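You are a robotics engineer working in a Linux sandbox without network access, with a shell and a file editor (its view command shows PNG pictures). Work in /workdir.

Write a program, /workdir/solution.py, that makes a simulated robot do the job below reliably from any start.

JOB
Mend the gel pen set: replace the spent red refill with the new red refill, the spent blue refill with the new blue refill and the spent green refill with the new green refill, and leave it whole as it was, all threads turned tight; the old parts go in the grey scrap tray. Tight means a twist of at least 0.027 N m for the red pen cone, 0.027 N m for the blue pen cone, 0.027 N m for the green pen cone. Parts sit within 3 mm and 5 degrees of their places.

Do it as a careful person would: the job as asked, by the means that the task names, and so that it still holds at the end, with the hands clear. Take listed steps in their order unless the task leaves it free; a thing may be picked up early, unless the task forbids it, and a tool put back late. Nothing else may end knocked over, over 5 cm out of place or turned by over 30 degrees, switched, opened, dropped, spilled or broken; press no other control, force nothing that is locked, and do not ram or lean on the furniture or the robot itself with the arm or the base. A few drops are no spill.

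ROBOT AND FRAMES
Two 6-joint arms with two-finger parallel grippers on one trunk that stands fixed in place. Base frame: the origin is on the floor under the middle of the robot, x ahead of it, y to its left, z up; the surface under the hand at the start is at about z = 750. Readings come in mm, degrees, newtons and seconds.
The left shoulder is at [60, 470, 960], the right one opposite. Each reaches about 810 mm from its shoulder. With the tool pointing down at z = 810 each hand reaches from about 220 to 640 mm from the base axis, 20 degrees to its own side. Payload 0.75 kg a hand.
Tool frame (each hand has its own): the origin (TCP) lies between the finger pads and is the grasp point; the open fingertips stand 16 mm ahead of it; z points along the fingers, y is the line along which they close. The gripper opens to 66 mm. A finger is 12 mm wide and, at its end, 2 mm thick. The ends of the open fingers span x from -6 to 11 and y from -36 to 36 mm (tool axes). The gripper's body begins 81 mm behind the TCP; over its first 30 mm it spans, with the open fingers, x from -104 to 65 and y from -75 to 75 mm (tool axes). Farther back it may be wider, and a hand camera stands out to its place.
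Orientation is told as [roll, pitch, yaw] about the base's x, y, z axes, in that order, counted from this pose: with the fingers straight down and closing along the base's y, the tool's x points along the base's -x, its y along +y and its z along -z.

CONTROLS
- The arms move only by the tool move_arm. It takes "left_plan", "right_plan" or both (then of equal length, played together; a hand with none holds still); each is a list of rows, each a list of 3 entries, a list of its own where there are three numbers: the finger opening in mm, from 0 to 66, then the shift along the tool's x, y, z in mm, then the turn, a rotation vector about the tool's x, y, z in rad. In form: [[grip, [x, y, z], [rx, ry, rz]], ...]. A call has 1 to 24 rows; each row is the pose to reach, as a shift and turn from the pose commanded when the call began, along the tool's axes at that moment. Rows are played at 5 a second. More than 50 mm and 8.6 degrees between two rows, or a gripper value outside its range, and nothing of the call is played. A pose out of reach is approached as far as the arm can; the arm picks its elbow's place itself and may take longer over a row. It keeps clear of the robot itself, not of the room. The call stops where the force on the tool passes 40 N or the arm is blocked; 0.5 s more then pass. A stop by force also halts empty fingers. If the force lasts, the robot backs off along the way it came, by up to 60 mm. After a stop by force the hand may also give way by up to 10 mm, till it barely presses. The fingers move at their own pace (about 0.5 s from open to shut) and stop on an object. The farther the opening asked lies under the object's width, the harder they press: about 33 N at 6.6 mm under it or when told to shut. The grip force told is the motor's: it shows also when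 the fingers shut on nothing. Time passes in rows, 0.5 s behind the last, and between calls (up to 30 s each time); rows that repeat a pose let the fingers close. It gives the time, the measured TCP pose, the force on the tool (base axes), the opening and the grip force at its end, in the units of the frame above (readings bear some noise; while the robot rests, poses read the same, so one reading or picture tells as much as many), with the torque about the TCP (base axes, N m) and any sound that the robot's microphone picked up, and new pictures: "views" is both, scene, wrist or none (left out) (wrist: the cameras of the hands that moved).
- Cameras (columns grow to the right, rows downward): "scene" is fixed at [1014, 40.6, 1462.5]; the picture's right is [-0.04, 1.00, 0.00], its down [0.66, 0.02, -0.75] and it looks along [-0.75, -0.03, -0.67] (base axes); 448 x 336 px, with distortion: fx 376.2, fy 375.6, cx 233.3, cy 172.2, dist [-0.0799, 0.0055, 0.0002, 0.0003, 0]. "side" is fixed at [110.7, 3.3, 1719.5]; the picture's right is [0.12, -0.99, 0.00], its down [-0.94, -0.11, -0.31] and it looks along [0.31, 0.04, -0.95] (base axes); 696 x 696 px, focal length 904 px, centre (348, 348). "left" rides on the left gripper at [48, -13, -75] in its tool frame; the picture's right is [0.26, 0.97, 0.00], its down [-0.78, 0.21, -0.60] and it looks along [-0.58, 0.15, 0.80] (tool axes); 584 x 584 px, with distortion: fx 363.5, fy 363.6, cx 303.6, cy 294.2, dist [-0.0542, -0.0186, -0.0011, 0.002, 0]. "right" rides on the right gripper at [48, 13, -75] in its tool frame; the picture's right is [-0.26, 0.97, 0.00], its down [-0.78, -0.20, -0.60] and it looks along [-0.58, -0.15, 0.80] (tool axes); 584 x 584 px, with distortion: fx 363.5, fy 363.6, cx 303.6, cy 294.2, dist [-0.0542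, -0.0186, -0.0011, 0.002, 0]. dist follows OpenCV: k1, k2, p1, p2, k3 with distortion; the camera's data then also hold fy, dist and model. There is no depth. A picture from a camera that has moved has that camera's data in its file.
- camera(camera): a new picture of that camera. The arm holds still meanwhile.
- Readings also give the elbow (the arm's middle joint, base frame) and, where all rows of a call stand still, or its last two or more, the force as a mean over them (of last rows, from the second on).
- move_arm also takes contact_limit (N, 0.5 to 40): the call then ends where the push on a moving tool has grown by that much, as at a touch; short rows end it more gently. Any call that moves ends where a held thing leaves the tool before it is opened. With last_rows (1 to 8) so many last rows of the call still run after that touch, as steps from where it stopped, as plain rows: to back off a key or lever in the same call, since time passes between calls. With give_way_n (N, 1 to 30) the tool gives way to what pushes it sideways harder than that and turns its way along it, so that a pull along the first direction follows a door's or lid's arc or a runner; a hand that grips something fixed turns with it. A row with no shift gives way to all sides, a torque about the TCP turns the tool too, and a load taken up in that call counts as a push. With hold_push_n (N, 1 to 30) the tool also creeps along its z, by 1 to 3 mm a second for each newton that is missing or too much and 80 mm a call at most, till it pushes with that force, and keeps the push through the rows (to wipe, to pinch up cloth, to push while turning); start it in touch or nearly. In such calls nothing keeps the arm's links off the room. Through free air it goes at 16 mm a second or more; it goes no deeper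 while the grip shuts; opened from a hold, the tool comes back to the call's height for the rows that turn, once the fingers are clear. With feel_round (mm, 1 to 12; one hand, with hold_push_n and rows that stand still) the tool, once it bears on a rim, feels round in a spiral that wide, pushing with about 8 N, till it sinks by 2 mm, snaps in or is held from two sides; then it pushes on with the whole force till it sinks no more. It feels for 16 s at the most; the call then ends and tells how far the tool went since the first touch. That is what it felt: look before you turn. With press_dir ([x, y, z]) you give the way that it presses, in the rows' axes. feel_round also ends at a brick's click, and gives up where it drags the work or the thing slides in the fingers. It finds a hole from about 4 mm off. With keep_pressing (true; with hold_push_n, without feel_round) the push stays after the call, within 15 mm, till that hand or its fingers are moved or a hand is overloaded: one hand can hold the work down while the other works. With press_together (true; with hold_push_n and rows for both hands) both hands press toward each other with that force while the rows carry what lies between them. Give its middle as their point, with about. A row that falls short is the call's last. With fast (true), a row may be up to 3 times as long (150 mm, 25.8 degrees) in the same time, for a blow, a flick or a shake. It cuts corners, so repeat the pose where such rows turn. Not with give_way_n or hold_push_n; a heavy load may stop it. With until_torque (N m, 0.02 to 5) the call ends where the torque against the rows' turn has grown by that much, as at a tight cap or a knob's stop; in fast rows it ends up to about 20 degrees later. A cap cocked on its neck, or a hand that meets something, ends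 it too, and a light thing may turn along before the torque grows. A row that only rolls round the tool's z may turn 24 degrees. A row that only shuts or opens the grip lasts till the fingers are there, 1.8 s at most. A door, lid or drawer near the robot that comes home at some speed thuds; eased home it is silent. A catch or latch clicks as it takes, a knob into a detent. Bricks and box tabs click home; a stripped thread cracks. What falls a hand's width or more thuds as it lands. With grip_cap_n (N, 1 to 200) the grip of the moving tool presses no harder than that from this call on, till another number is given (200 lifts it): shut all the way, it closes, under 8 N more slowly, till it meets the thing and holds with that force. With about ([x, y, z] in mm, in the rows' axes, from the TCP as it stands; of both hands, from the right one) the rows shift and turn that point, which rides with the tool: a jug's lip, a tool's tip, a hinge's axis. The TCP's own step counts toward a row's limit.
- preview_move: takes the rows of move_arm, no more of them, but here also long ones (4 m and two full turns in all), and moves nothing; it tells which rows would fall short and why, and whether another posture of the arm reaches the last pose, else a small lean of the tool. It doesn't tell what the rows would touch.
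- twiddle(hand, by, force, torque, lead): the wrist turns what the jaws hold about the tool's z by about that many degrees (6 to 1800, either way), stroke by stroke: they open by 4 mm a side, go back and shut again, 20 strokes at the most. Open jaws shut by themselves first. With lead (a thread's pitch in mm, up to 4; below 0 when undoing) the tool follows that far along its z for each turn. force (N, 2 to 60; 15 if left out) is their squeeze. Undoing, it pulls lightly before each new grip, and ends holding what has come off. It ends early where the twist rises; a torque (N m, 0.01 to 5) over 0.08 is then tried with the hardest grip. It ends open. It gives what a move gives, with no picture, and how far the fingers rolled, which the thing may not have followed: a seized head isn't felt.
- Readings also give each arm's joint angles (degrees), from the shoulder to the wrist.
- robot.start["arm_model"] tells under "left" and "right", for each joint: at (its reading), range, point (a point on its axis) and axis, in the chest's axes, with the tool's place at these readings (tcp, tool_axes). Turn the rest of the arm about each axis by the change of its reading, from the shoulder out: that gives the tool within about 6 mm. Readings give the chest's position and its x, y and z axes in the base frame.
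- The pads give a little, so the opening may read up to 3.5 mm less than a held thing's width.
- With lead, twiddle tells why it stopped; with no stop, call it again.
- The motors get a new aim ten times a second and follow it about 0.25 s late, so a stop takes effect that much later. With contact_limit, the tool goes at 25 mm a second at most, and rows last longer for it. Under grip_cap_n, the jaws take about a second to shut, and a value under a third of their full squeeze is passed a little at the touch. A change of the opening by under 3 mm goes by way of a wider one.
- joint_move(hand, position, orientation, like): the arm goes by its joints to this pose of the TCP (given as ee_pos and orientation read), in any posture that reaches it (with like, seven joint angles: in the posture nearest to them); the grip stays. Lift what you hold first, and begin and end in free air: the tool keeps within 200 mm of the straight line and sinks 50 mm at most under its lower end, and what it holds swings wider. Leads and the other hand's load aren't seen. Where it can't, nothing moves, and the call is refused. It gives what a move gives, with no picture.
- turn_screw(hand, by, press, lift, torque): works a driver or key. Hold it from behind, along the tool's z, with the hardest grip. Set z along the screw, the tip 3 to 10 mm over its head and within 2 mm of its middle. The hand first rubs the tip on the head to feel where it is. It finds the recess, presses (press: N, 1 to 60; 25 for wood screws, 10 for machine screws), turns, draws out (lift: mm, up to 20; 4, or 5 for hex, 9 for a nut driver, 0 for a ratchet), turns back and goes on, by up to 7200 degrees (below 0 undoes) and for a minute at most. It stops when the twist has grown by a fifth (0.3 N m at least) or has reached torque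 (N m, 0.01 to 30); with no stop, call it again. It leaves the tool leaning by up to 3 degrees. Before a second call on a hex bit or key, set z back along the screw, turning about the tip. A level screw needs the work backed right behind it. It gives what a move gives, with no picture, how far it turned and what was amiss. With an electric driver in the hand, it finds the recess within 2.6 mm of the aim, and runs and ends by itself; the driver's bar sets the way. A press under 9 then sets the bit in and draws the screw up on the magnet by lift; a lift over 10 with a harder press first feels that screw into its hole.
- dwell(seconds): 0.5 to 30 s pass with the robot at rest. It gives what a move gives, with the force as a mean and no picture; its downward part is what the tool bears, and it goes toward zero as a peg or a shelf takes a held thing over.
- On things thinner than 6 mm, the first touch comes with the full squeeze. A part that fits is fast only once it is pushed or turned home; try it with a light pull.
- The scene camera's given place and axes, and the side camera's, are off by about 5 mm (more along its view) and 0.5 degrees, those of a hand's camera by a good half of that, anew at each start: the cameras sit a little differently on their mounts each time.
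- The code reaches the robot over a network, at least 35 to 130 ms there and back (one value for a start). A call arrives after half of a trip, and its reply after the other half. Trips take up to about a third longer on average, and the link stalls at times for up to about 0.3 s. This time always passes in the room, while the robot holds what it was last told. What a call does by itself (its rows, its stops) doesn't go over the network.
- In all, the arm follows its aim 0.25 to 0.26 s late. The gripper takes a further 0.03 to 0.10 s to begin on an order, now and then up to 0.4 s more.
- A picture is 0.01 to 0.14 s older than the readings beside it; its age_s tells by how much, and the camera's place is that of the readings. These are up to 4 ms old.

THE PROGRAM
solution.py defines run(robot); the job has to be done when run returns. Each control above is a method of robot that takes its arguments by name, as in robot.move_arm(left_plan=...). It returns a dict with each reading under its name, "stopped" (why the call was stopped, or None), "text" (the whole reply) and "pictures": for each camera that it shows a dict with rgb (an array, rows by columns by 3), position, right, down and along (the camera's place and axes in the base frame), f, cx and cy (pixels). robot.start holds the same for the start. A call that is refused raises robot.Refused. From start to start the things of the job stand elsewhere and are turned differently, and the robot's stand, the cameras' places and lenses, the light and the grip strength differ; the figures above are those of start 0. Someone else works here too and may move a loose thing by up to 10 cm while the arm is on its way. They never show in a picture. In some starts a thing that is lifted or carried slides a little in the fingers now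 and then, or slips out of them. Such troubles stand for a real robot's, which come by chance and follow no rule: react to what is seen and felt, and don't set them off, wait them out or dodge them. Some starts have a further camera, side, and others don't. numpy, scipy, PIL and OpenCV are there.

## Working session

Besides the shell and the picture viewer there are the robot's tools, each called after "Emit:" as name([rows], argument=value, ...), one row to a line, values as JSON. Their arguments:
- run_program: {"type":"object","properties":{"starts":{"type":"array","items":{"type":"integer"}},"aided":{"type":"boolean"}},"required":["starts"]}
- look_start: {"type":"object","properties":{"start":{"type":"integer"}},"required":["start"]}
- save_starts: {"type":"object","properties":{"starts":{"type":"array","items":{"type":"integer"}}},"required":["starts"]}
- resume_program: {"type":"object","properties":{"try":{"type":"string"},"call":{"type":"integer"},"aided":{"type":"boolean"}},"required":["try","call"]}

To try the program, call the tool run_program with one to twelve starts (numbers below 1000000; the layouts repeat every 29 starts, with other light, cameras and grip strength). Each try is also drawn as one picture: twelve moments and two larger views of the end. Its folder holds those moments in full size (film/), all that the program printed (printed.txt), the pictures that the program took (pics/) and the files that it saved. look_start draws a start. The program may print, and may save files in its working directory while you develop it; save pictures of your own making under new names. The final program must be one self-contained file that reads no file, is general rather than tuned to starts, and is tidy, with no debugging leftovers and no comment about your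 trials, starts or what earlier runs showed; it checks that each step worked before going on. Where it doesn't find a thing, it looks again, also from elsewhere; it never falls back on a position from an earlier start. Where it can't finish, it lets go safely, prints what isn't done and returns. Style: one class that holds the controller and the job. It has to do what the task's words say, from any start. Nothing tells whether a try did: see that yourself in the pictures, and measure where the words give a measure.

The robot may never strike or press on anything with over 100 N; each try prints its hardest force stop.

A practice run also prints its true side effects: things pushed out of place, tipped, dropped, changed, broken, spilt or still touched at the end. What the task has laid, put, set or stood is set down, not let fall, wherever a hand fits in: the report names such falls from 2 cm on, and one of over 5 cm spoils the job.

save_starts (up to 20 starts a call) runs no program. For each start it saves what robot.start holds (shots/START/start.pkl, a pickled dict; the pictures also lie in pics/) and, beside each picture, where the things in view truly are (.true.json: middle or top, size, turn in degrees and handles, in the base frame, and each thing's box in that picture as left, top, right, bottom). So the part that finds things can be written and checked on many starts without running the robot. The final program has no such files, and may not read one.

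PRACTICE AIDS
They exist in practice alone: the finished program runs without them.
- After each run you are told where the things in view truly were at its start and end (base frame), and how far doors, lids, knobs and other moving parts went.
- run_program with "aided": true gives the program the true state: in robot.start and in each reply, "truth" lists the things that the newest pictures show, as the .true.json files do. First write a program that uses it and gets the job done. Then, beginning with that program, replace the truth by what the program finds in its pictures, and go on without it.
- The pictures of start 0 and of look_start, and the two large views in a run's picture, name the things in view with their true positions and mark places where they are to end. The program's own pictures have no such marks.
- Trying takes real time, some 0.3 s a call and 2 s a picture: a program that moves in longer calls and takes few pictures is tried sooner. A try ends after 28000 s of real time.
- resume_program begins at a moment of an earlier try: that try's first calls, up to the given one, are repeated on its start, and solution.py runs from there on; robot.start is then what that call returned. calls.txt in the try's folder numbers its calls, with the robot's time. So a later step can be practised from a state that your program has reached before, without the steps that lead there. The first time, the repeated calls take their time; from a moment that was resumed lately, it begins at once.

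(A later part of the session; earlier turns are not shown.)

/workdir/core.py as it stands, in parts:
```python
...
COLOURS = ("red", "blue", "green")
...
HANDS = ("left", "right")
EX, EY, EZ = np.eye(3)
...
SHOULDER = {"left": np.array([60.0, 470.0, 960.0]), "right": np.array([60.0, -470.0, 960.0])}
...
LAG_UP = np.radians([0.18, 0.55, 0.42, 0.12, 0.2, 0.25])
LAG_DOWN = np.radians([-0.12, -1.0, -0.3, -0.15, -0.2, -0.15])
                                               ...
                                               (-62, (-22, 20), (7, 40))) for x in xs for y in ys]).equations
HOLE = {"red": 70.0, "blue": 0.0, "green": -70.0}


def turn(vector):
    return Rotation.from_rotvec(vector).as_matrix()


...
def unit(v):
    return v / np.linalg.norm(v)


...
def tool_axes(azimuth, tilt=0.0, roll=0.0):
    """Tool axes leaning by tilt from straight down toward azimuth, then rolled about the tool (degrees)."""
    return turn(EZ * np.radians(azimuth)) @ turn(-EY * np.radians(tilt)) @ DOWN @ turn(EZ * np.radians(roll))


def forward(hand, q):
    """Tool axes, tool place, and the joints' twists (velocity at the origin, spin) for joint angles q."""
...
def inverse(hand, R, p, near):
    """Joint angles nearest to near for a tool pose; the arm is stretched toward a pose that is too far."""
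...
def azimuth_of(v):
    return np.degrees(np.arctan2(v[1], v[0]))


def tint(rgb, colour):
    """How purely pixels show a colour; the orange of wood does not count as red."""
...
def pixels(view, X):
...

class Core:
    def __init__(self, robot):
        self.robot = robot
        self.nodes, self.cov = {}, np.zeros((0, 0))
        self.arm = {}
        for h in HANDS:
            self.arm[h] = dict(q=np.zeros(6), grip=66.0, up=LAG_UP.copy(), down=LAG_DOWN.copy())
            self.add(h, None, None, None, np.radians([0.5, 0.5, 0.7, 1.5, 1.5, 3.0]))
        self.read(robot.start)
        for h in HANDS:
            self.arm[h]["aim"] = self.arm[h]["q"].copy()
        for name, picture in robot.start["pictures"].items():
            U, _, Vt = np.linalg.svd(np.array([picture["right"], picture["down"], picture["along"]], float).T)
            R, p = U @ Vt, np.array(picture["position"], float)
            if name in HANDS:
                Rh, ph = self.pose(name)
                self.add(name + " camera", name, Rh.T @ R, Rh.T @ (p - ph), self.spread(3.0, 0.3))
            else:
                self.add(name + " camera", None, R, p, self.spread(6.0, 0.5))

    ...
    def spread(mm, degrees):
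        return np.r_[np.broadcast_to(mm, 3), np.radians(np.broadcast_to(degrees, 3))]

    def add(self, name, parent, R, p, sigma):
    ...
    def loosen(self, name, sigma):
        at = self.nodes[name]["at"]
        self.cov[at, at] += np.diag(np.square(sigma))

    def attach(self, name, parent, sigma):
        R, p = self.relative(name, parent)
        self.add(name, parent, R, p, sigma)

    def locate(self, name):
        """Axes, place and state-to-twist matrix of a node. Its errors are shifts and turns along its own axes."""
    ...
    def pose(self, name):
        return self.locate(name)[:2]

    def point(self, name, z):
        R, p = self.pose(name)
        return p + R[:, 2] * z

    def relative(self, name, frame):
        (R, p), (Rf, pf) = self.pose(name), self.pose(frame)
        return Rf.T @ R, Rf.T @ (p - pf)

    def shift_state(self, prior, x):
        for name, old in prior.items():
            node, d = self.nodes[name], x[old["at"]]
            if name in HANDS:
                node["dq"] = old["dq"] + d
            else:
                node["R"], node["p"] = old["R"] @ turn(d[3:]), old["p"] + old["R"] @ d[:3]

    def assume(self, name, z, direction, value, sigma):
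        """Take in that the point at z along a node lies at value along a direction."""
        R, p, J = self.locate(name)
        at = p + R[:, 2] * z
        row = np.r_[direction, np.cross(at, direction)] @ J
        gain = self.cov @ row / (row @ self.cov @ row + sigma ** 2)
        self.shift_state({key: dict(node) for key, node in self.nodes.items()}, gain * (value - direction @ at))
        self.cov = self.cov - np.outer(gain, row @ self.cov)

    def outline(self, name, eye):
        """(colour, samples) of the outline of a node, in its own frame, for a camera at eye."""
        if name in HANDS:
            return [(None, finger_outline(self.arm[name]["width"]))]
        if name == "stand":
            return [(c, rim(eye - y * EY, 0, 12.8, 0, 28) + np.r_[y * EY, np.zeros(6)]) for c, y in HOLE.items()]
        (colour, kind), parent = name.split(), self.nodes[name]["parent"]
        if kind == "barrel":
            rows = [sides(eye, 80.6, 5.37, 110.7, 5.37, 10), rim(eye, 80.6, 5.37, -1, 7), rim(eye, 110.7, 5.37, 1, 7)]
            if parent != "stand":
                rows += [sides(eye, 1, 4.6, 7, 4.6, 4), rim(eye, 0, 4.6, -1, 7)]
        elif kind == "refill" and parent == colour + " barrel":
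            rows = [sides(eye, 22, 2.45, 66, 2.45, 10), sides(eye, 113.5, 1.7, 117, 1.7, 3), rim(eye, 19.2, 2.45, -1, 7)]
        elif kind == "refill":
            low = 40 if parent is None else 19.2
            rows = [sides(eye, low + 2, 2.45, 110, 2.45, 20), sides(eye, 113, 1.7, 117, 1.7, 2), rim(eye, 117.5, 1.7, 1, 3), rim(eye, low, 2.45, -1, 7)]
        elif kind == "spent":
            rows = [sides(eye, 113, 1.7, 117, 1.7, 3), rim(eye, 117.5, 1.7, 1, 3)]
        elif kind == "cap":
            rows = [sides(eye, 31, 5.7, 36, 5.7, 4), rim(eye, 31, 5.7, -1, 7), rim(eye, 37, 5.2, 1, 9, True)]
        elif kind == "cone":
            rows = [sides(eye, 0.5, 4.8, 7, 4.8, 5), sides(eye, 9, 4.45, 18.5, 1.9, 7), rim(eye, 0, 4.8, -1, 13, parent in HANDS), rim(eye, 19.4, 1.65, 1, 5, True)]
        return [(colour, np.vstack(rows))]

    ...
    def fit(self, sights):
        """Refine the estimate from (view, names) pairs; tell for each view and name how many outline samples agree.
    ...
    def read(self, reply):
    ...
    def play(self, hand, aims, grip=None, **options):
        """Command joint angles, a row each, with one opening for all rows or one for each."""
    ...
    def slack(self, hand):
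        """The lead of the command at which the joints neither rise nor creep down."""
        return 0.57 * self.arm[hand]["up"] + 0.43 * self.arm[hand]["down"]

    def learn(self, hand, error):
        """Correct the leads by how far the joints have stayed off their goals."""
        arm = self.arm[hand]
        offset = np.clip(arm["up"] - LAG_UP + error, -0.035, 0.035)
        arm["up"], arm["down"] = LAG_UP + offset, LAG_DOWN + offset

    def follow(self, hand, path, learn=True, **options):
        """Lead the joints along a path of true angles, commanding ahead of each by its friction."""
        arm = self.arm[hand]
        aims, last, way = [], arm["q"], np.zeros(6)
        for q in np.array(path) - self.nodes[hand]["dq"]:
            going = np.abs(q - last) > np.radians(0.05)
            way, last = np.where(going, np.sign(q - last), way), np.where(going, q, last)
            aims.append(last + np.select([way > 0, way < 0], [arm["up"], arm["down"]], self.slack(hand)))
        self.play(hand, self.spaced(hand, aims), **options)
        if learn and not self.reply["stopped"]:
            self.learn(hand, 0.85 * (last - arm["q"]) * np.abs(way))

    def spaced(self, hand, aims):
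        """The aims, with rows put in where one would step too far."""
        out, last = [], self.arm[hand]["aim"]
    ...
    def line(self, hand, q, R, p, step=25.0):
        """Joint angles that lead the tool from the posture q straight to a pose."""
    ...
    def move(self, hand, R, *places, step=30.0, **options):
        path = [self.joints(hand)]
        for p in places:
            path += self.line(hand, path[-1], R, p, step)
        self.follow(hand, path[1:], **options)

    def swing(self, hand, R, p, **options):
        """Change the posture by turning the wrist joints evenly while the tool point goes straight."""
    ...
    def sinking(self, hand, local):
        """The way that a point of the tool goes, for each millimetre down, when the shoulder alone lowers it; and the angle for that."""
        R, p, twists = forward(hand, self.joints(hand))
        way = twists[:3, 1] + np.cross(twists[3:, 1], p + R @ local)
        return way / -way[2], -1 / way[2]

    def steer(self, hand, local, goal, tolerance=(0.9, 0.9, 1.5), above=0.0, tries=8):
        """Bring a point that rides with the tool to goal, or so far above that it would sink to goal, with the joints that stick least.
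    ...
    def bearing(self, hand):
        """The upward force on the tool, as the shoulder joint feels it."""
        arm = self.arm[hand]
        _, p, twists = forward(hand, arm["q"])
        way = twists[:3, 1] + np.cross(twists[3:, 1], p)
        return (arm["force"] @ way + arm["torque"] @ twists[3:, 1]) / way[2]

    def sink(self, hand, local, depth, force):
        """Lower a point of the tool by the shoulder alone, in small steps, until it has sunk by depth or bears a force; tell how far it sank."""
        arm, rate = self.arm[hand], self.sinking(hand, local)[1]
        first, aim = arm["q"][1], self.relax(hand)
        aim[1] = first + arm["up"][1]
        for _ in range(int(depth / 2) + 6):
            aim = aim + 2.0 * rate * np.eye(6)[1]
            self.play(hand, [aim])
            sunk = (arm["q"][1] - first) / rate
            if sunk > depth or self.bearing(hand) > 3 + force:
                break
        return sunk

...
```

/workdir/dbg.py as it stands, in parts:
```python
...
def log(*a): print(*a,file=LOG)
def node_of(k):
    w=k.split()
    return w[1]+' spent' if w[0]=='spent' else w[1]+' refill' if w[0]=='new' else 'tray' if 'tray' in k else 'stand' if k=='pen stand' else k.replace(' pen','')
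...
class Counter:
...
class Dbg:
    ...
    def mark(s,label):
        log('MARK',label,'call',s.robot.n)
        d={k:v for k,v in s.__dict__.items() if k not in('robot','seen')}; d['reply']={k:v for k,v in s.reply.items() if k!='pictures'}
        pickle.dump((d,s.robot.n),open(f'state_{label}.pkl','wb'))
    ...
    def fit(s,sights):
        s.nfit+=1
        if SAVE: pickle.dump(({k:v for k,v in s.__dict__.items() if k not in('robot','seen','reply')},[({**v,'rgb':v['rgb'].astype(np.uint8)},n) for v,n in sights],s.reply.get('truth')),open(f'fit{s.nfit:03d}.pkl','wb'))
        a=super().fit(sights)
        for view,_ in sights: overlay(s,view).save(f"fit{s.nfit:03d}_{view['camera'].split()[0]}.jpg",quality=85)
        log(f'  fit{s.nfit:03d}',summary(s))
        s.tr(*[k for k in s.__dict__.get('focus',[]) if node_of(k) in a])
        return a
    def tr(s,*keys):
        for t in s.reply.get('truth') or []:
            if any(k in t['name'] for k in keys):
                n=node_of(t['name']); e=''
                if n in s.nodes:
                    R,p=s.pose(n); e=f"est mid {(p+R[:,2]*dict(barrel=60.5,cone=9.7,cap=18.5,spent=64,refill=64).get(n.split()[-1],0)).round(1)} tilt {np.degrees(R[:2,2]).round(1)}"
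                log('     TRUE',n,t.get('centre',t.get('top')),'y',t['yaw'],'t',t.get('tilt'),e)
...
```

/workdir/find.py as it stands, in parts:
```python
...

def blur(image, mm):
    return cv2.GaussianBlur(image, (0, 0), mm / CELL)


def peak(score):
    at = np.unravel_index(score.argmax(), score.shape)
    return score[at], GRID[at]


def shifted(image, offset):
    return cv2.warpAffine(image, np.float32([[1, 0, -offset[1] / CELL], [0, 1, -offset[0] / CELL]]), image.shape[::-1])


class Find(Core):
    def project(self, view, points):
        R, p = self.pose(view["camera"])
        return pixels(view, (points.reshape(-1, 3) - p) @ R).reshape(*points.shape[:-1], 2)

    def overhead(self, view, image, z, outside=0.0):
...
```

```bash
cd /workdir && mkdir -p old && cp core.py job.py find.py dbg.py old/ && python - <<'E'
s=open('core.py').read()
head=s[:s.index('class Core:')]
head=head.replace('''HOLE = {"red": 70.0, "blue": 0.0, "green": -70.0}
''','''
BOARD, STAND = 759.0, 804.0
HOLE = {"red": 70.0, "blue": 0.0, "green": -70.0}
LENGTH = {"barrel": 121.0, "cap": 37.0, "cone": 19.4, "refill": 128.0, "spent": 128.0}
WIDTH = {"barrel": (8.0, 11.5), "cap": (10.0, 13.0), "cone": (7.0, 10.2), "refill": (2.0, 5.5), "spent": (1.0, 5.5)}
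CELL = 2.0
GRID = np.stack(np.meshgrid(np.arange(200, 580, CELL), np.arange(-480, 480, CELL), indexing="ij"), -1)
# For the search: blur, heights over the board that show the colour, and heights that do not.
PROFILE = {"pen": (4.0, (45, 45, 94, 104, 114, 130, 152), (70, 178)), "refill": (2.0, (46, 58, 70, 82, 94, 108), (25, 135)),
           "cap": (2.5, (32, 36), (20, 50)), "cone": (2.0, (3, 9, 15), (-12, 30))}
''')
head+='''def blur(image, mm):
    return cv2.GaussianBlur(image, (0, 0), mm / CELL)


def shifted(image, offset):
    return cv2.warpAffine(image, np.float32([[1, 0, -offset[1] / CELL], [0, 1, -offset[0] / CELL]]), image.shape[::-1])


def peak(score):
    at = np.unravel_index(score.argmax(), score.shape)
    return score[at], GRID[at]


class Trouble(Exception):
    """A step did not work."""


'''
body=s[s.index('class Core:'):]
body=body.replace('''up=LAG_UP.copy(), down=LAG_DOWN.copy())''','''up=LAG_UP.copy(), down=LAG_DOWN.copy(), drag=[])''')
old=body[body.index('    def assume('):body.index('    def outline(')]
body=body.replace(old,'''    def assume(self, name, local, direction, value, sigma, frame=None):
        """Take in that a point of a node lies at value along a direction; the direction may ride with another node."""
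        R, p, J = self.locate(name)
        at = p + R @ local
        row = np.r_[direction, np.cross(at, direction)] @ (J - self.locate(frame)[2])
        gain = self.cov @ row / (row @ self.cov @ row + sigma ** 2)
        self.shift_state({key: dict(node) for key, node in self.nodes.items()}, gain * (value - direction @ at))
        self.cov = self.cov - np.outer(gain, row @ self.cov)

    def sighted(self, view, name, points, places):
        """Take in that a view shows points of a node where it would show these places."""
        R, p = self.pose(view["camera"])
        for local, ray in zip(points, (places - p) @ R):
            for side in (EX, EY):
                R, p = self.pose(view["camera"])
                normal = R @ unit(np.cross(ray, side))
                self.assume(name, local, normal, normal @ p, 2.5, view["camera"])

    def may_have_slid(self, name, mm, degrees):
        """Allow for a held part's sliding and pivoting between the pads."""
        node = self.nodes[name]
        ways = np.array([np.r_[EX * mm, 0 * EX], np.r_[EZ * mm, 0 * EX], np.r_[np.cross(EY, node["p"] - 10 * EZ), EY] * np.radians(degrees)])
        ways = np.c_[ways[:, :3] @ node["R"], ways[:, 3:] @ node["R"]]
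        self.cov[node["at"], node["at"]] += ways.T @ ways

''')
body=body.replace('''    # arms
''','''    # search
    def project(self, view, points):
        R, p = self.pose(view["camera"])
        return pixels(view, (points.reshape(-1, 3) - p) @ R).reshape(*points.shape[:-1], 2)

    def overhead(self, view, image, z, outside=0.0):
        """An image from a view, laid onto the level z over the bench."""
        u = self.project(view, np.dstack([GRID, np.full(GRID.shape[:2], z)])).astype(np.float32)
        return cv2.remap(image.astype(np.float32), u, None, cv2.INTER_LINEAR, borderValue=outside)

    def upright_score(self, view, image, kind):
        """For each place on the bench, how well an upright thing there would explain an image of its colour."""
        radius, showing, blank = PROFILE[kind]
        levels = [self.overhead(view, image, BOARD + z) for z in showing + blank]
        levels = np.maximum([blur(level, radius) - blur(level, 4 * radius) for level in levels], 0) + 0.002
        return np.mean(levels[:len(showing)] ** 0.25, 0) ** 2 - 0.3 * np.mean(levels[len(showing):] ** 0.5, 0)

    def seek_stand(self, view):
        """Score, place and turn of the likeliest row of three pens."""
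        maps = {c: self.upright_score(view, tint(view["rgb"], c), "pen").clip(0) for c in COLOURS}
        return max(((*peak(np.cbrt(np.prod([shifted(maps[c], turn(EZ * yaw)[:2, 1] * HOLE[c]) for c in COLOURS], 0))), yaw)
                    for yaw in np.radians(np.arange(-180, 180, 2))), key=lambda found: found[0])

    def seek_part(self, view, name):
        """Scores for an upright part, with the other things of its colour left out."""
        colour, kind = name.split()
        image = tint(view["rgb"], colour)
        ring = self.hole(colour) + np.outer([-1, 1], EZ)
        for ends in [ring] + [[self.point(other, 0), self.point(other, LENGTH[other.split()[1]])]
                              for other in self.nodes if other.startswith(colour) and other != name]:
            width = (32 if ends is ring else 20) * view["f"][0] / np.linalg.norm(ends - self.pose(view["camera"])[1], axis=1).min()
            cv2.line(image, *self.project(view, np.array(ends)).clip(-5000, 5000).astype(int).tolist(), 0, int(min(width, 200)) + 1)
        return self.upright_score(view, image, kind)

    def seek_tray(self, view):
        """Score, place and turn of the likeliest grey rectangle amid wood."""
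        rgb = cv2.GaussianBlur(view["rgb"], (0, 0), 0.7)
        wood = self.overhead(view, (rgb[..., 0] - rgb[..., 2]) / (rgb[..., 0] + rgb[..., 2] + 10), BOARD + 12, np.nan)
        wood, seen, found = blur(np.nan_to_num(wood), 3), np.isfinite(wood).astype(np.float32), []
        for yaw in np.radians(np.arange(-90, 90, 3)):
            axes, steps = turn(EZ * yaw)[:2, :2], []
            for k, half, other in ((0, 90, 45), (1, 45, 90)):
                for out in (axes[:, k], -axes[:, k]):
                    step = (shifted(wood, 6 * out) - shifted(wood, -6 * out)).clip(-0.15, 0.15) * shifted(seen, 12 * out) * seen
                    steps.append(np.mean([shifted(step, out * half + axes[:, 1 - k] * other * t) for t in (-0.75, -0.25, 0.25, 0.75)], 0))
            found.append((*peak(np.mean(steps, 0) + np.min(steps, 0)), yaw))
        return max(found, key=lambda f: f[0])

    # arms
''')
body=body.replace('''        if learn and not self.reply["stopped"]:
            self.learn(hand, 0.85 * (last - arm["q"]) * np.abs(way))
''','''        if learn and not self.reply["stopped"]:
            if way[1] > 0:
                arm["drag"] = arm["drag"][-8:] + [self.bearing(hand)]
            self.learn(hand, 0.85 * (last - arm["q"]) * np.abs(way))
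''')
body=body.replace('''        offset = np.clip(arm["up"] - LAG_UP + error, -0.035, 0.035)
        arm["up"], arm["down"] = LAG_UP + offset, LAG_DOWN + offset
''','''        if self.push(hand) < 2.0:
            offset = np.clip(arm["up"] - LAG_UP + error, -0.035, 0.035)
            arm["up"], arm["down"] = LAG_UP + offset, LAG_DOWN + offset
''')
old=body[body.index('    def sink('):]
body=body.replace(old,'''    def push(self, hand):
        """How much harder the tool bears down than it does when it sinks through free air."""
        return self.bearing(hand) - np.median(self.arm[hand]["drag"] or [5.0])

    def sink(self, hand, local, depth, force):
        """Lower a point of the tool by the shoulder alone, in small steps, until it has sunk by depth or pushes with a force; tell how far it sank."""
        arm, rate = self.arm[hand], self.sinking(hand, local)[1]
        first, aim = arm["q"][1], self.relax(hand)
        aim[1] = first + arm["up"][1]
        for _ in range(int(depth / 2 + force) + 4):
            aim = aim + 2.0 * rate * np.eye(6)[1]
            self.play(hand, [aim])
            if arm["q"][1] - first > depth * rate or self.push(hand) > force:
                break
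        return (arm["q"][1] - first) / rate

    def relax(self, hand):
        """The command that keeps a free arm where it is."""
        return self.arm[hand]["q"] + self.slack(hand)

    def set_down(self, hand, R, p, force=2.5, most=24.0, until=None):
        """Lower the tool to p and on in small steps until it pushes with a force or a sound is heard; tell which."""
        self.move(hand, R, p + 3 * EZ, step=8)
        for depth in np.arange(0.0, most, 2.0):
            if until and until in str(self.reply.get("heard")):
                return until
            if self.push(hand) > force:
                return "push"
            self.move(hand, R, p - depth * EZ, step=6, learn=False)
        return None
''')
open('core.py','w').write(head+body)
E
cat > job.py <<'E'
from core import *

SIDE = {"left": 1, "right": -1}
PADS = np.array([3.0, 0, 7.0])
TIPS = np.array([2.0, 0, 14.0])
PINCH = np.array([4.0, 0, 12.0])
UPRIGHT = tool_axes(92)
WOUND = tool_axes(92, 0, 300)
HOLDING = tool_axes(45, 82)
TRAVEL = 950.0
TWIST_GRIP = 22


class Job(Core):
    # looking
    def look(self, hands, names):
        if self.standing:
            self.assume(self.standing, 0 * EZ, EZ, BOARD, 0.3)
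        return self.fit([(self.view(h), list(names) + ([h] if self.arm[h]["width"] > 60 else [])) for h in hands])

    def expect(self, hands, name, others=(), least=8):
        """Look, and insist that a thing is seen where it is thought to be."""
        if self.look(hands, [name] + [other for other in others if other != name])[name] < least:
            raise Trouble(f"the {name} is not where it was")

    def landmarks(self):
        pens = [c for c in COLOURS if self.nodes[c + " barrel"]["parent"] == "stand"]
        return ["stand"] + [c + " barrel" for c in pens] + [c + " cap" for c in pens if self.nodes[c + " cap"]["parent"] == c + " barrel"]

    def hole(self, colour):
        R, p = self.pose("stand")
        return p + R[:, 1] * HOLE[colour]

    def overlook(self, hand, place, attempt=0):
        """A picture of the bench round a place from high up; each attempt takes it from elsewhere."""
        aside, back = ((50, 120), (-10, 150), (130, 150), (50, 60))[attempt % 4]
        p = np.array([np.clip(place[0] - back, 260, 400), np.clip(place[1] * SIDE[hand] + aside, -60, 360) * SIDE[hand], 1040])
        R, at = self.pose(hand)
        if at[2] < TRAVEL:
            self.move(hand, R, np.r_[at[:2], TRAVEL + 20])
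        self.swing(hand, tool_axes(-SIDE[hand] * 10, 20), p)
        return self.view(hand)

    def find_stand(self, hand, near, moved):
        for attempt in range(4):
            view = self.overlook(hand, near, attempt)
            score, place, yaw = self.seek_stand(view)
            if score < 0.2:
                continue
            R, p = turn(EZ * yaw), np.r_[place, STAND]
            if moved:
                self.add("stand", None, R, p, self.spread([30, 30, 0.2], [0, 0, 5]))
            points = np.array([[0, y, 55.0] for y in HOLE.values()])
            self.sighted(view, "stand", points, p + points @ R.T)
            if sum(self.fit([(view, self.landmarks())]).values()) > 60:
                return view
        raise Trouble("the pen stand is not found")

    def find_part(self, name, near, view=None):
        """Find a refill in its block, or a cap or cone that stands on the board."""
        for attempt in range(4):
            view = view if view and not attempt else self.overlook("left", near, attempt)
            scores = self.seek_part(view, name)
            for _ in range(3):
                score, place = peak(scores)
                if score < 0.12:
                    break
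                self.add(name, None, np.eye(3), np.r_[place, BOARD], self.spread([2.5, 2.5, 0.2], [0.5, 0.5, 0]))
                if self.fit([(view, [name])])[name] >= (22 if name.endswith("refill") else 12):
                    return
                scores[np.linalg.norm(GRID - place, axis=2) < 25] = 0
        raise Trouble(f"the {name} is not found")

    def find_tray(self, near):
        for attempt in range(4):
            score, place, yaw = self.seek_tray(self.overlook("right", near, attempt))
            if score > 0.15:
                return self.add("tray", None, turn(EZ * yaw), np.r_[place, BOARD + 4], self.spread(0, 0))
        raise Trouble("the scrap tray is not found")

    def survey(self):
        scene = self.view("scene", self.robot.start)
        score, place, yaw = self.seek_stand(scene)
        known = score > 0.2
        self.add("stand", None, turn(EZ * yaw), np.r_[place if known else GRID.mean((0, 1)), STAND], self.spread([10, 10, 0.2], [0, 0, 2]))
        for c in COLOURS:
            self.add(c + " barrel", "stand", np.eye(3), np.array([0, HOLE[c], -37.0]), self.spread([0.2, 0.2, 0.1], [0.3, 0.3, 0]))
            for kind, z in (("cap", 111), ("cone", 113), ("spent", 8)):
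                self.add(f"{c} {kind}", c + " barrel", np.eye(3), z * EZ, self.spread(0.1, 0))
        view = self.find_stand("left", self.point("stand", 0) + 60 * EY, not known)
        for c in COLOURS:
            self.find_part(c + " refill", self.point("stand", 0) + 150 * EY, view)
        self.rest("left")
        self.find_stand("right", self.point("stand", 0), False)
        self.find_tray(self.seek_tray(scene)[1])
        self.work = self.clear_spot([330, 70], 35)

    def clear_spot(self, wish, room):
        """The place on the board nearest to a wish that has room round it."""
        free = GRID[..., 0] > 260
        for name, node in self.nodes.items():
            if node["parent"] is None and name not in HANDS and not name.endswith("camera"):
                R, p = self.pose(name)
                half = {"stand": (32, 115), "tray": (90, 45)}.get(name, (22, 22) if name.endswith("refill") else (6, 6))
                free &= np.linalg.norm((np.abs((GRID - p[:2]) @ R[:2, :2]) - half).clip(0), axis=2) > room
        return np.r_[peak(np.where(free, -np.linalg.norm(GRID - wish, axis=2), -np.inf))[1], BOARD]

    # handling
    def rest(self, hand):
        R, p = self.pose(hand)
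        if p[2] < TRAVEL - 10:
            self.move(hand, R, np.r_[p[:2], TRAVEL])
        self.swing(hand, UPRIGHT if hand == "left" else tool_axes(40, 20), np.array([300.0, SIDE[hand] * 260.0, 1010.0]))

    def fingers(self, hand, opening, **options):
        """Take the load off the arm, then move the fingers."""
        self.play(hand, [self.relax(hand)] * 3, [self.arm[hand]["grip"]] * 2 + [opening], **options)

    def holds(self, hand, name):
        low, high = WIDTH[name.split()[1]]
        return low < self.arm[hand]["width"] < high

    def take(self, hand, name, height, force=200):
        """Shut the fingers on a part at a height along it; from now on it rides with the hand."""
        opening = self.arm[hand]["grip"]
        self.fingers(hand, 0, grip_cap_n=force)
        if not self.holds(hand, name):
            self.fingers(hand, opening)
            raise Trouble(f"the fingers missed the {name}")
        R, p = self.relative(name, hand)
        at = (p + R[:, 2] * height) * [1, 0, 1]
        R = turn(np.cross(R[:, 2], unit(R[:, 2] * [1, 0, 1]))) @ R
        self.add(name, hand, R, at - R[:, 2] * height, self.spread(0.3, [0.4, 0.4, 0]))
        self.may_have_slid(name, 1.0, 1.0)

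    def check_held(self, hand, name, hands=None, others=()):
        if not self.holds(hand, name):
            raise Trouble(f"the {name} has left the fingers")
        self.may_have_slid(name, 1.0, 1.0)
        self.expect(hands or [hand], name, others, 2 if name.endswith("spent") else 6)

    def carrying(self, hand, name, R, foot, axis=EZ):
        """The tool pose near the axes R that puts a held part's foot at a place and its axis along a direction."""
        Rp, pp = self.relative(name, hand)
        for _ in range(2):
            R = turn(np.cross((R @ Rp)[:, 2], axis)) @ R
        return R, foot - R @ pp

    def seat(self, hand, name, axes, goal, z, hands, others, tolerance, depth, force=2.5):
        """Lead the foot of a held part into or over an opening, which lies at z along the node goal, or in the stand."""
        def mouth():
            return self.hole(name.split()[0]) if goal == "stand" else self.point(goal, z)

        for attempt in range(12):
            R, p = self.carrying(hand, name, axes, mouth() + 5 * EZ, self.pose(goal)[0][:, 2])
            self.move(hand, R, p + 5 * EZ, p, step=5)
            aside = turn(EZ * 2.4 * attempt) @ EX * tolerance * min(attempt // 3, 2)
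            for ease in (1.0, 1.4):
                self.may_have_slid(name, 0.2, 0.3)
                self.expect(hands, name, [goal] + others, 6)
                foot = self.relative(name, hand)[1]
                if not self.steer(hand, foot, mouth() + aside, (tolerance * ease, tolerance * ease, 2.0), above=4.5):
                    break
            height = self.point(name, 0)[2] - mouth()[2]
            if self.sink(hand, foot, height + depth, force) > height + 2.6:
                return
            if not self.holds(hand, name):
                break
        raise Trouble(f"the {name} does not go into place")

    # the barrel, in the right hand
    def level(self, p):
        """Axes of the right tool for gripping an upright thing at p from the side."""
        return tool_axes(azimuth_of(p - SHOULDER["right"]) - 23, 82)

    def grip_barrel(self, colour):
        barrel = colour + " barrel"
        R = self.level(self.point(barrel, 82))
        back = unit(R[:, 2] * [-1, -1, 0])
        self.swing("right", R, self.point(barrel, 82) + back * 70 + 110 * EZ, grip=26)
        self.move("right", R, self.point(barrel, 92) + back * 70, self.point(barrel, 92) + back * 45)
        self.loosen("stand", self.spread([1.5, 1.5, 0], [0, 0, 0.5]))
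        self.expect(["right"], barrel, self.landmarks())
        self.move("right", R, self.point(barrel, 82) - R @ PADS, step=15)
        self.expect(["right"], barrel, self.landmarks())
        self.steer("right", PADS, self.point(barrel, 82), (1.5, 0.9, 1.5))
        self.take("right", barrel, 82)

    def to_work(self, colour):
        barrel = colour + " barrel"
        R, p = self.pose("right")
        self.move("right", R, p + 50 * EZ, step=12)
        self.move("right", R, p + 50 * EZ - 75 * EX)
        R, p = self.carrying("right", barrel, HOLDING, self.work)
        self.move("right", R, p + 55 * EZ, p + 12 * EZ)
        self.check_held("right", barrel)
        self.stand_firm(colour)

    def stand_firm(self, colour):
        barrel = colour + " barrel"
        if not self.set_down("right", *self.carrying("right", barrel, HOLDING, self.work)):
            raise Trouble(f"the {barrel} does not reach the board")
        self.may_have_slid(barrel, 0.3, 0.3)
        self.standing = barrel

    def put_back(self, colour):
        barrel, hole = colour + " barrel", self.hole(colour)
        R, p = self.pose("right")
        self.standing = None
        self.move("right", R, p + 62 * EZ)
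        R, p = self.carrying("right", barrel, self.level(hole), hole)
        self.move("right", R, p + 18 * EZ - 75 * EX, p + 18 * EZ)
        self.swing("left", tool_axes(-60, 25), hole + [-45, 105, 150], grip=66)
        self.loosen("stand", self.spread([1.5, 1.5, 0], [0, 0, 0.5]))
        self.check_held("right", barrel, HANDS, self.landmarks())
        self.seat("right", barrel, self.level(hole), "stand", 0, ["left"], self.landmarks(), 0.8, 6)
        self.expect(["left"], barrel, self.landmarks())
        R, p = self.carrying("right", barrel, self.level(hole), self.hole(colour) - 37 * EZ)
        self.set_down("right", R, p)
        if self.point(barrel, 0)[2] > STAND - 31:
            raise Trouble(f"the {barrel} sticks in its hole")
        self.fingers("right", 20)
        self.add(barrel, "stand", np.eye(3), np.array([0, HOLE[colour], -37.0]), self.spread([0.7, 0.7, 0.1], [1.0, 1.0, 0]))
        self.expect(HANDS, barrel, self.landmarks())

    def draw_spent(self, colour):
        barrel, spent = colour + " barrel", colour + " spent"
        R = self.level(self.point(barrel, 0))
        self.move("right", R, self.point(spent, 120) - R @ PINCH, step=15)
        self.expect(HANDS, barrel, self.landmarks() + [spent])
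        self.steer("right", PINCH, self.point(spent, 120), (1.5, 1.0, 1.0))
        self.take("right", spent, 120)
        R, p = self.pose("right")
        self.move("right", R, p + 20 * EZ, step=5)
        self.move("right", R, p + 135 * EZ, step=12)
        self.check_held("right", spent, ["left"], self.landmarks())
        self.move("right", R, p + 155 * EZ, p + 155 * EZ - 70 * EX)

    def scrap(self, colour):
        spent = colour + " spent"
        self.find_tray(self.point("tray", 0))
        Rt, pt = self.pose("tray")
        along = Rt[:, 0] * np.sign(Rt[:, 0] @ (pt - SHOULDER["right"]))
        foot = pt - 64 * along + Rt[:, 1] * HOLE[colour] * 0.18 + 11 * EZ
        R, p = self.carrying("right", spent, tool_axes(azimuth_of(along)), foot, along)
        self.swing("right", R, p + 180 * EZ)
        self.move("right", R, p + 30 * EZ)
        self.move("right", R, p, step=10)
        if not self.holds("right", spent):
            raise Trouble(f"the {spent} refill has left the fingers")
        self.fingers("right", 14)
        self.attach(spent, "tray", self.spread(0, 0))
        self.move("right", R, p + 180 * EZ)

    # cap, cone and new refill, in the left hand
    def come_over(self, R, name, height, others):
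        """Bring the open left fingertips from above round an upright part, to a height along it."""
        self.expect(["left"], name, others)
        self.move("left", R, self.point(name, height + 16) - R @ TIPS, self.point(name, height + 2) - R @ TIPS, step=12)
        self.expect(HANDS if others else ["left"], name, others)
        self.steer("left", TIPS, self.point(name, height), (0.9, 1.0, 1.3))

    def travel(self, place, grip=None):
        """Bring the left hand high over a place."""
        R, p = self.pose("left")
        if p[2] < TRAVEL - 10:
            self.move("left", R, np.r_[p[:2], TRAVEL])
        self.swing("left", UPRIGHT, np.r_[place[:2], TRAVEL], grip=grip)

    def park(self, name, wish):
        spot = self.clear_spot(wish, 32)
        self.travel(spot)
        R, p = self.carrying("left", name, UPRIGHT, spot)
        self.move("left", R, p + 18 * EZ)
        self.check_held("left", name)
        R, p = self.carrying("left", name, UPRIGHT, spot)
        if not self.set_down("left", R, p):
            raise Trouble(f"the {name} does not reach the board")
        self.add(name, None, np.eye(3), np.r_[self.pose(name)[1][:2], BOARD], self.spread([1.5, 1.5, 0.3], 0))
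        self.fingers("left", 22)
        self.move("left", R, p + 40 * EZ)
        self.expect(["left"], name)

    def pick(self, name, height, force):
        """Take a part that stands on the board."""
        self.travel(self.point(name, 0), 22)
        self.move("left", UPRIGHT, self.point(name, height + 50) - UPRIGHT @ TIPS)
        self.loosen(name, self.spread([1.5, 1.5, 0], 0))
        self.come_over(UPRIGHT, name, height, [])
        self.take("left", name, height, force)
        R, p = self.pose("left")
        self.move("left", R, p + 20 * EZ, step=8)

    def bring_over(self, name, barrel, height):
        self.travel(self.point(barrel, 0))
        R, p = self.carrying("left", name, UPRIGHT, self.point(barrel, height + 6), self.pose(barrel)[0][:, 2])
        self.move("left", R, p, step=8)
        self.check_held("left", name, HANDS, [barrel])
        self.steer("left", self.relative(name, "left")[1], self.point(barrel, height), (1.0, 1.0, 2.5))

    def roll(self, degrees, grip, rise=0.0, **options):
        """Move the left fingers, then roll the wrist about the line through the fingertips' grip point."""
        path = [self.relax("left")] * 2
        R0, p0, _ = forward("left", path[0])
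        n = int(np.ceil(abs(degrees) / 23))
        for k in np.arange(1, n + 1) / n:
            R = R0 @ turn(np.radians(degrees) * k * EZ)
            path.append(inverse("left", R, p0 + (R0 - R) @ TIPS + rise * k * EZ, path[-1]))
        self.play("left", path, [self.arm["left"]["grip"]] + [grip] * (n + 1), **options)

    def uncap(self, colour):
        barrel, cap = colour + " barrel", colour + " cap"
        self.travel(self.point(cap, 0), 22)
        self.come_over(UPRIGHT, cap, 22, [barrel])
        self.take("left", cap, 22)
        R, p = self.pose("left")
        self.standing = None
        self.move("left", R, p + 42 * EZ, step=6, learn=False)
        self.check_held("left", cap, HANDS, [barrel, colour + " cone"])
        if self.relative(cap, barrel)[1][2] < 130:
            raise Trouble(f"the {cap} does not come off")
        self.park(cap, [285, 225])
        self.stand_firm(colour)

    def uncone(self, colour):
        barrel, cone = colour + " barrel", colour + " cone"
        self.travel(self.point(cone, 0), 18)
        self.move("left", UPRIGHT, self.point(cone, 50))
        self.expect(["left"], cone, [barrel])
        self.roll(300, 18)
        self.come_over(WOUND, cone, 6.0, [barrel])
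        for stroke in range(3):
            self.roll(-300, 0, 1.2, grip_cap_n=TWIST_GRIP)
            if not self.holds("left", cone):
                raise Trouble(f"the fingers missed the {cone}")
            self.add(cone, barrel, np.eye(3), min(114.25 + 1.25 * stroke, 116.3) * EZ, self.spread([0.1, 0.1, 0.6], 0))
            if stroke < 2:
                self.roll(300, 17)
                self.expect(["left"], cone, [barrel])
                self.steer("left", TIPS, self.point(cone, 6))
        self.expect(HANDS, cone, [barrel])
        self.take("left", cone, 6, TWIST_GRIP)
        R, p = self.pose("left")
        self.move("left", R, p + 28 * EZ, step=6, learn=False)
        self.check_held("left", cone, HANDS, [barrel])
        if self.relative(cone, barrel)[1][2] < 130:
            raise Trouble(f"the {cone} does not come off")
        self.park(cone, [285, 175])

    def fetch_refill(self, colour):
        refill = colour + " refill"
        block = [c + " refill" for c in COLOURS if self.nodes[c + " refill"]["parent"] is None]
        R = tool_axes(azimuth_of(self.point(refill, 0) - SHOULDER["left"]), 13)
        self.swing("left", R, self.point(refill, 185) - R @ PINCH, grip=18)
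        self.loosen(refill, self.spread([1.5, 1.5, 0], 0))
        self.expect(["left"], refill, block, 15)
        self.move("left", R, self.point(refill, 135) - R @ PINCH)
        self.expect(["left"], refill, block, 15)
        self.move("left", R, self.point(refill, 109.5) - R @ PINCH, step=10)
        self.expect(["left"], refill, least=15)
        self.steer("left", PINCH, self.point(refill, 109))
        self.take("left", refill, 109)
        R, p = self.pose("left")
        self.move("left", R, p + 45 * EZ, step=10)
        self.move("left", R, p + 145 * EZ)
        self.check_held("left", refill)

    def insert(self, colour):
        refill, barrel = colour + " refill", colour + " barrel"
        axes = tool_axes(azimuth_of(self.work - SHOULDER["left"]), 13)
        self.move("left", *self.carrying("left", refill, axes, self.point(barrel, 142)))
        self.check_held("left", refill, HANDS, [barrel])
        self.seat("left", refill, axes, barrel, 121, HANDS, [], 0.5, 4.5)
        for height in (60, 20):
            self.expect(HANDS, barrel, [refill] * (height > 20))
            R, p = self.carrying("left", refill, axes, self.point(barrel, height), self.pose(barrel)[0][:, 2])
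            self.move("left", R, p, step=8, learn=False)
        self.fingers("left", 16)
        self.add(refill, barrel, np.eye(3), 8 * EZ, self.spread([0.3, 0.3, 0.5], 0))
        self.move("left", R, p + 45 * EZ, step=12)
        self.expect(HANDS, refill, [barrel], 6)

    def screw_on(self, colour):
        barrel, cone = colour + " barrel", colour + " cone"
        self.pick(cone, 5.5, TWIST_GRIP)
        self.bring_over(cone, barrel, 140)
        self.seat("left", cone, UPRIGHT, barrel, 121, HANDS, [], 0.7, 7, 4.0)
        stops = 0
        for stroke in range(8):
            first = self.arm["left"]["q"][5]
            self.roll(300, 0, -1.2 * (stroke < 3), grip_cap_n=TWIST_GRIP, until_torque=0.045)
            rolled = np.degrees(self.arm["left"]["q"][5] - first)
            stops = stops + 1 if self.reply["stopped"] else 0
            if self.reply["stopped"] and rolled < 220:
                self.roll(80, 0)
            self.add(cone, barrel, np.eye(3), max(114.75 - 1.25 * stroke, 113) * EZ, self.spread([0.1, 0.1, 0.6], 0))
            self.roll(np.degrees(first - self.arm["left"]["q"][5]), 17)
            if stops == 2 and stroke > 2:
                return
            self.expect(HANDS, cone, [barrel])
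            self.steer("left", TIPS, self.point(cone, 5.5))
        raise Trouble(f"the {cone} does not get tight")

    def cap_on(self, colour):
        barrel, cap = colour + " barrel", colour + " cap"
        self.travel(self.point(cap, 0))
        self.stand_firm(colour)
        self.pick(cap, 22, 200)
        self.bring_over(cap, barrel, 136)
        self.seat("left", cap, UPRIGHT, barrel, 122, HANDS, [], 0.7, 4, 9.0)
        R, p = self.carrying("left", cap, UPRIGHT, self.point(barrel, 111), self.pose(barrel)[0][:, 2])
        if self.set_down("left", R, p, 20.0, until="snap") != "snap":
            raise Trouble(f"the {cap} does not snap on")
        self.fingers("left", 22)
        self.add(cap, barrel, np.eye(3), 111 * EZ, self.spread([0.1, 0.1, 0.3], 0))
        self.move("left", UPRIGHT, self.point(cap, 80))
        self.expect(["left"], cap, [barrel])

    def withdraw(self):
        R, p = self.pose("right")
        back = unit(R[:, 2] * [-1, -1, 0])
        self.move("right", R, p + 4 * EZ + 25 * back, p + 20 * EZ + 55 * back, p + 110 * EZ + 70 * back)
        self.rest("left")

    def mend(self, colour):
        self.grip_barrel(colour)
        self.to_work(colour)
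        self.uncap(colour)
        self.uncone(colour)
        self.rest("left")
        self.put_back(colour)
        self.draw_spent(colour)
        self.rest("left")
        self.scrap(colour)
        self.grip_barrel(colour)
        self.to_work(colour)
        self.fetch_refill(colour)
        self.insert(colour)
        self.screw_on(colour)
        self.cap_on(colour)
        self.rest("left")
        self.put_back(colour)
        self.withdraw()
E
python - <<'E'
d=open('/workdir/dbg.py').read()
d+='''
STEPS='survey grip_barrel to_work uncap uncone put_back draw_spent scrap fetch_refill insert screw_on cap_on withdraw'.split()
def marked(cls):
    for n in STEPS:
        def f(s,*a,n=n,**k):
            log('==',n,*a); r=getattr(super(cls,s),n)(*a,**k); s.nmark=s.__dict__.get('nmark',0)+1; s.mark(f'{s.nmark:02d}_{n}'); return r
        setattr(cls,n,f)
    return cls
'''
d=d.replace("s.tr(*[k for k in s.__dict__.get('focus',[]) if node_of(k) in a])","s.tr(*[k for k in s.__dict__.get('focus',[]) if node_of(k) in a] or ['-'])")
open('/workdir/dbg.py','w').write(d)
E
cat > solution.py <<'E'
import sys; sys.path.insert(0,'/workdir')
from dbg import *
from job import *
@marked
class X(Dbg,Job): pass
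def run(robot):
    s=X(Counter(robot)); s.standing=None
    s.focus=[c+' pen barrel' for c in ('blue',)]+[f'new {c} refill' for c in COLOURS]
    for n in ('seek_stand','seek_tray'):
        def f(v,n=n): r=getattr(Job,n)(s,v); log('  ',n,v['camera'],'%.2f'%r[0],r[1],'%.0f'%np.degrees(r[2])); return r
        setattr(X,n,staticmethod(f))
    s.survey(); s.tr('tray'); log('tray',s.point('tray',0),'work',s.work)
E
```

```text
(no output)
```

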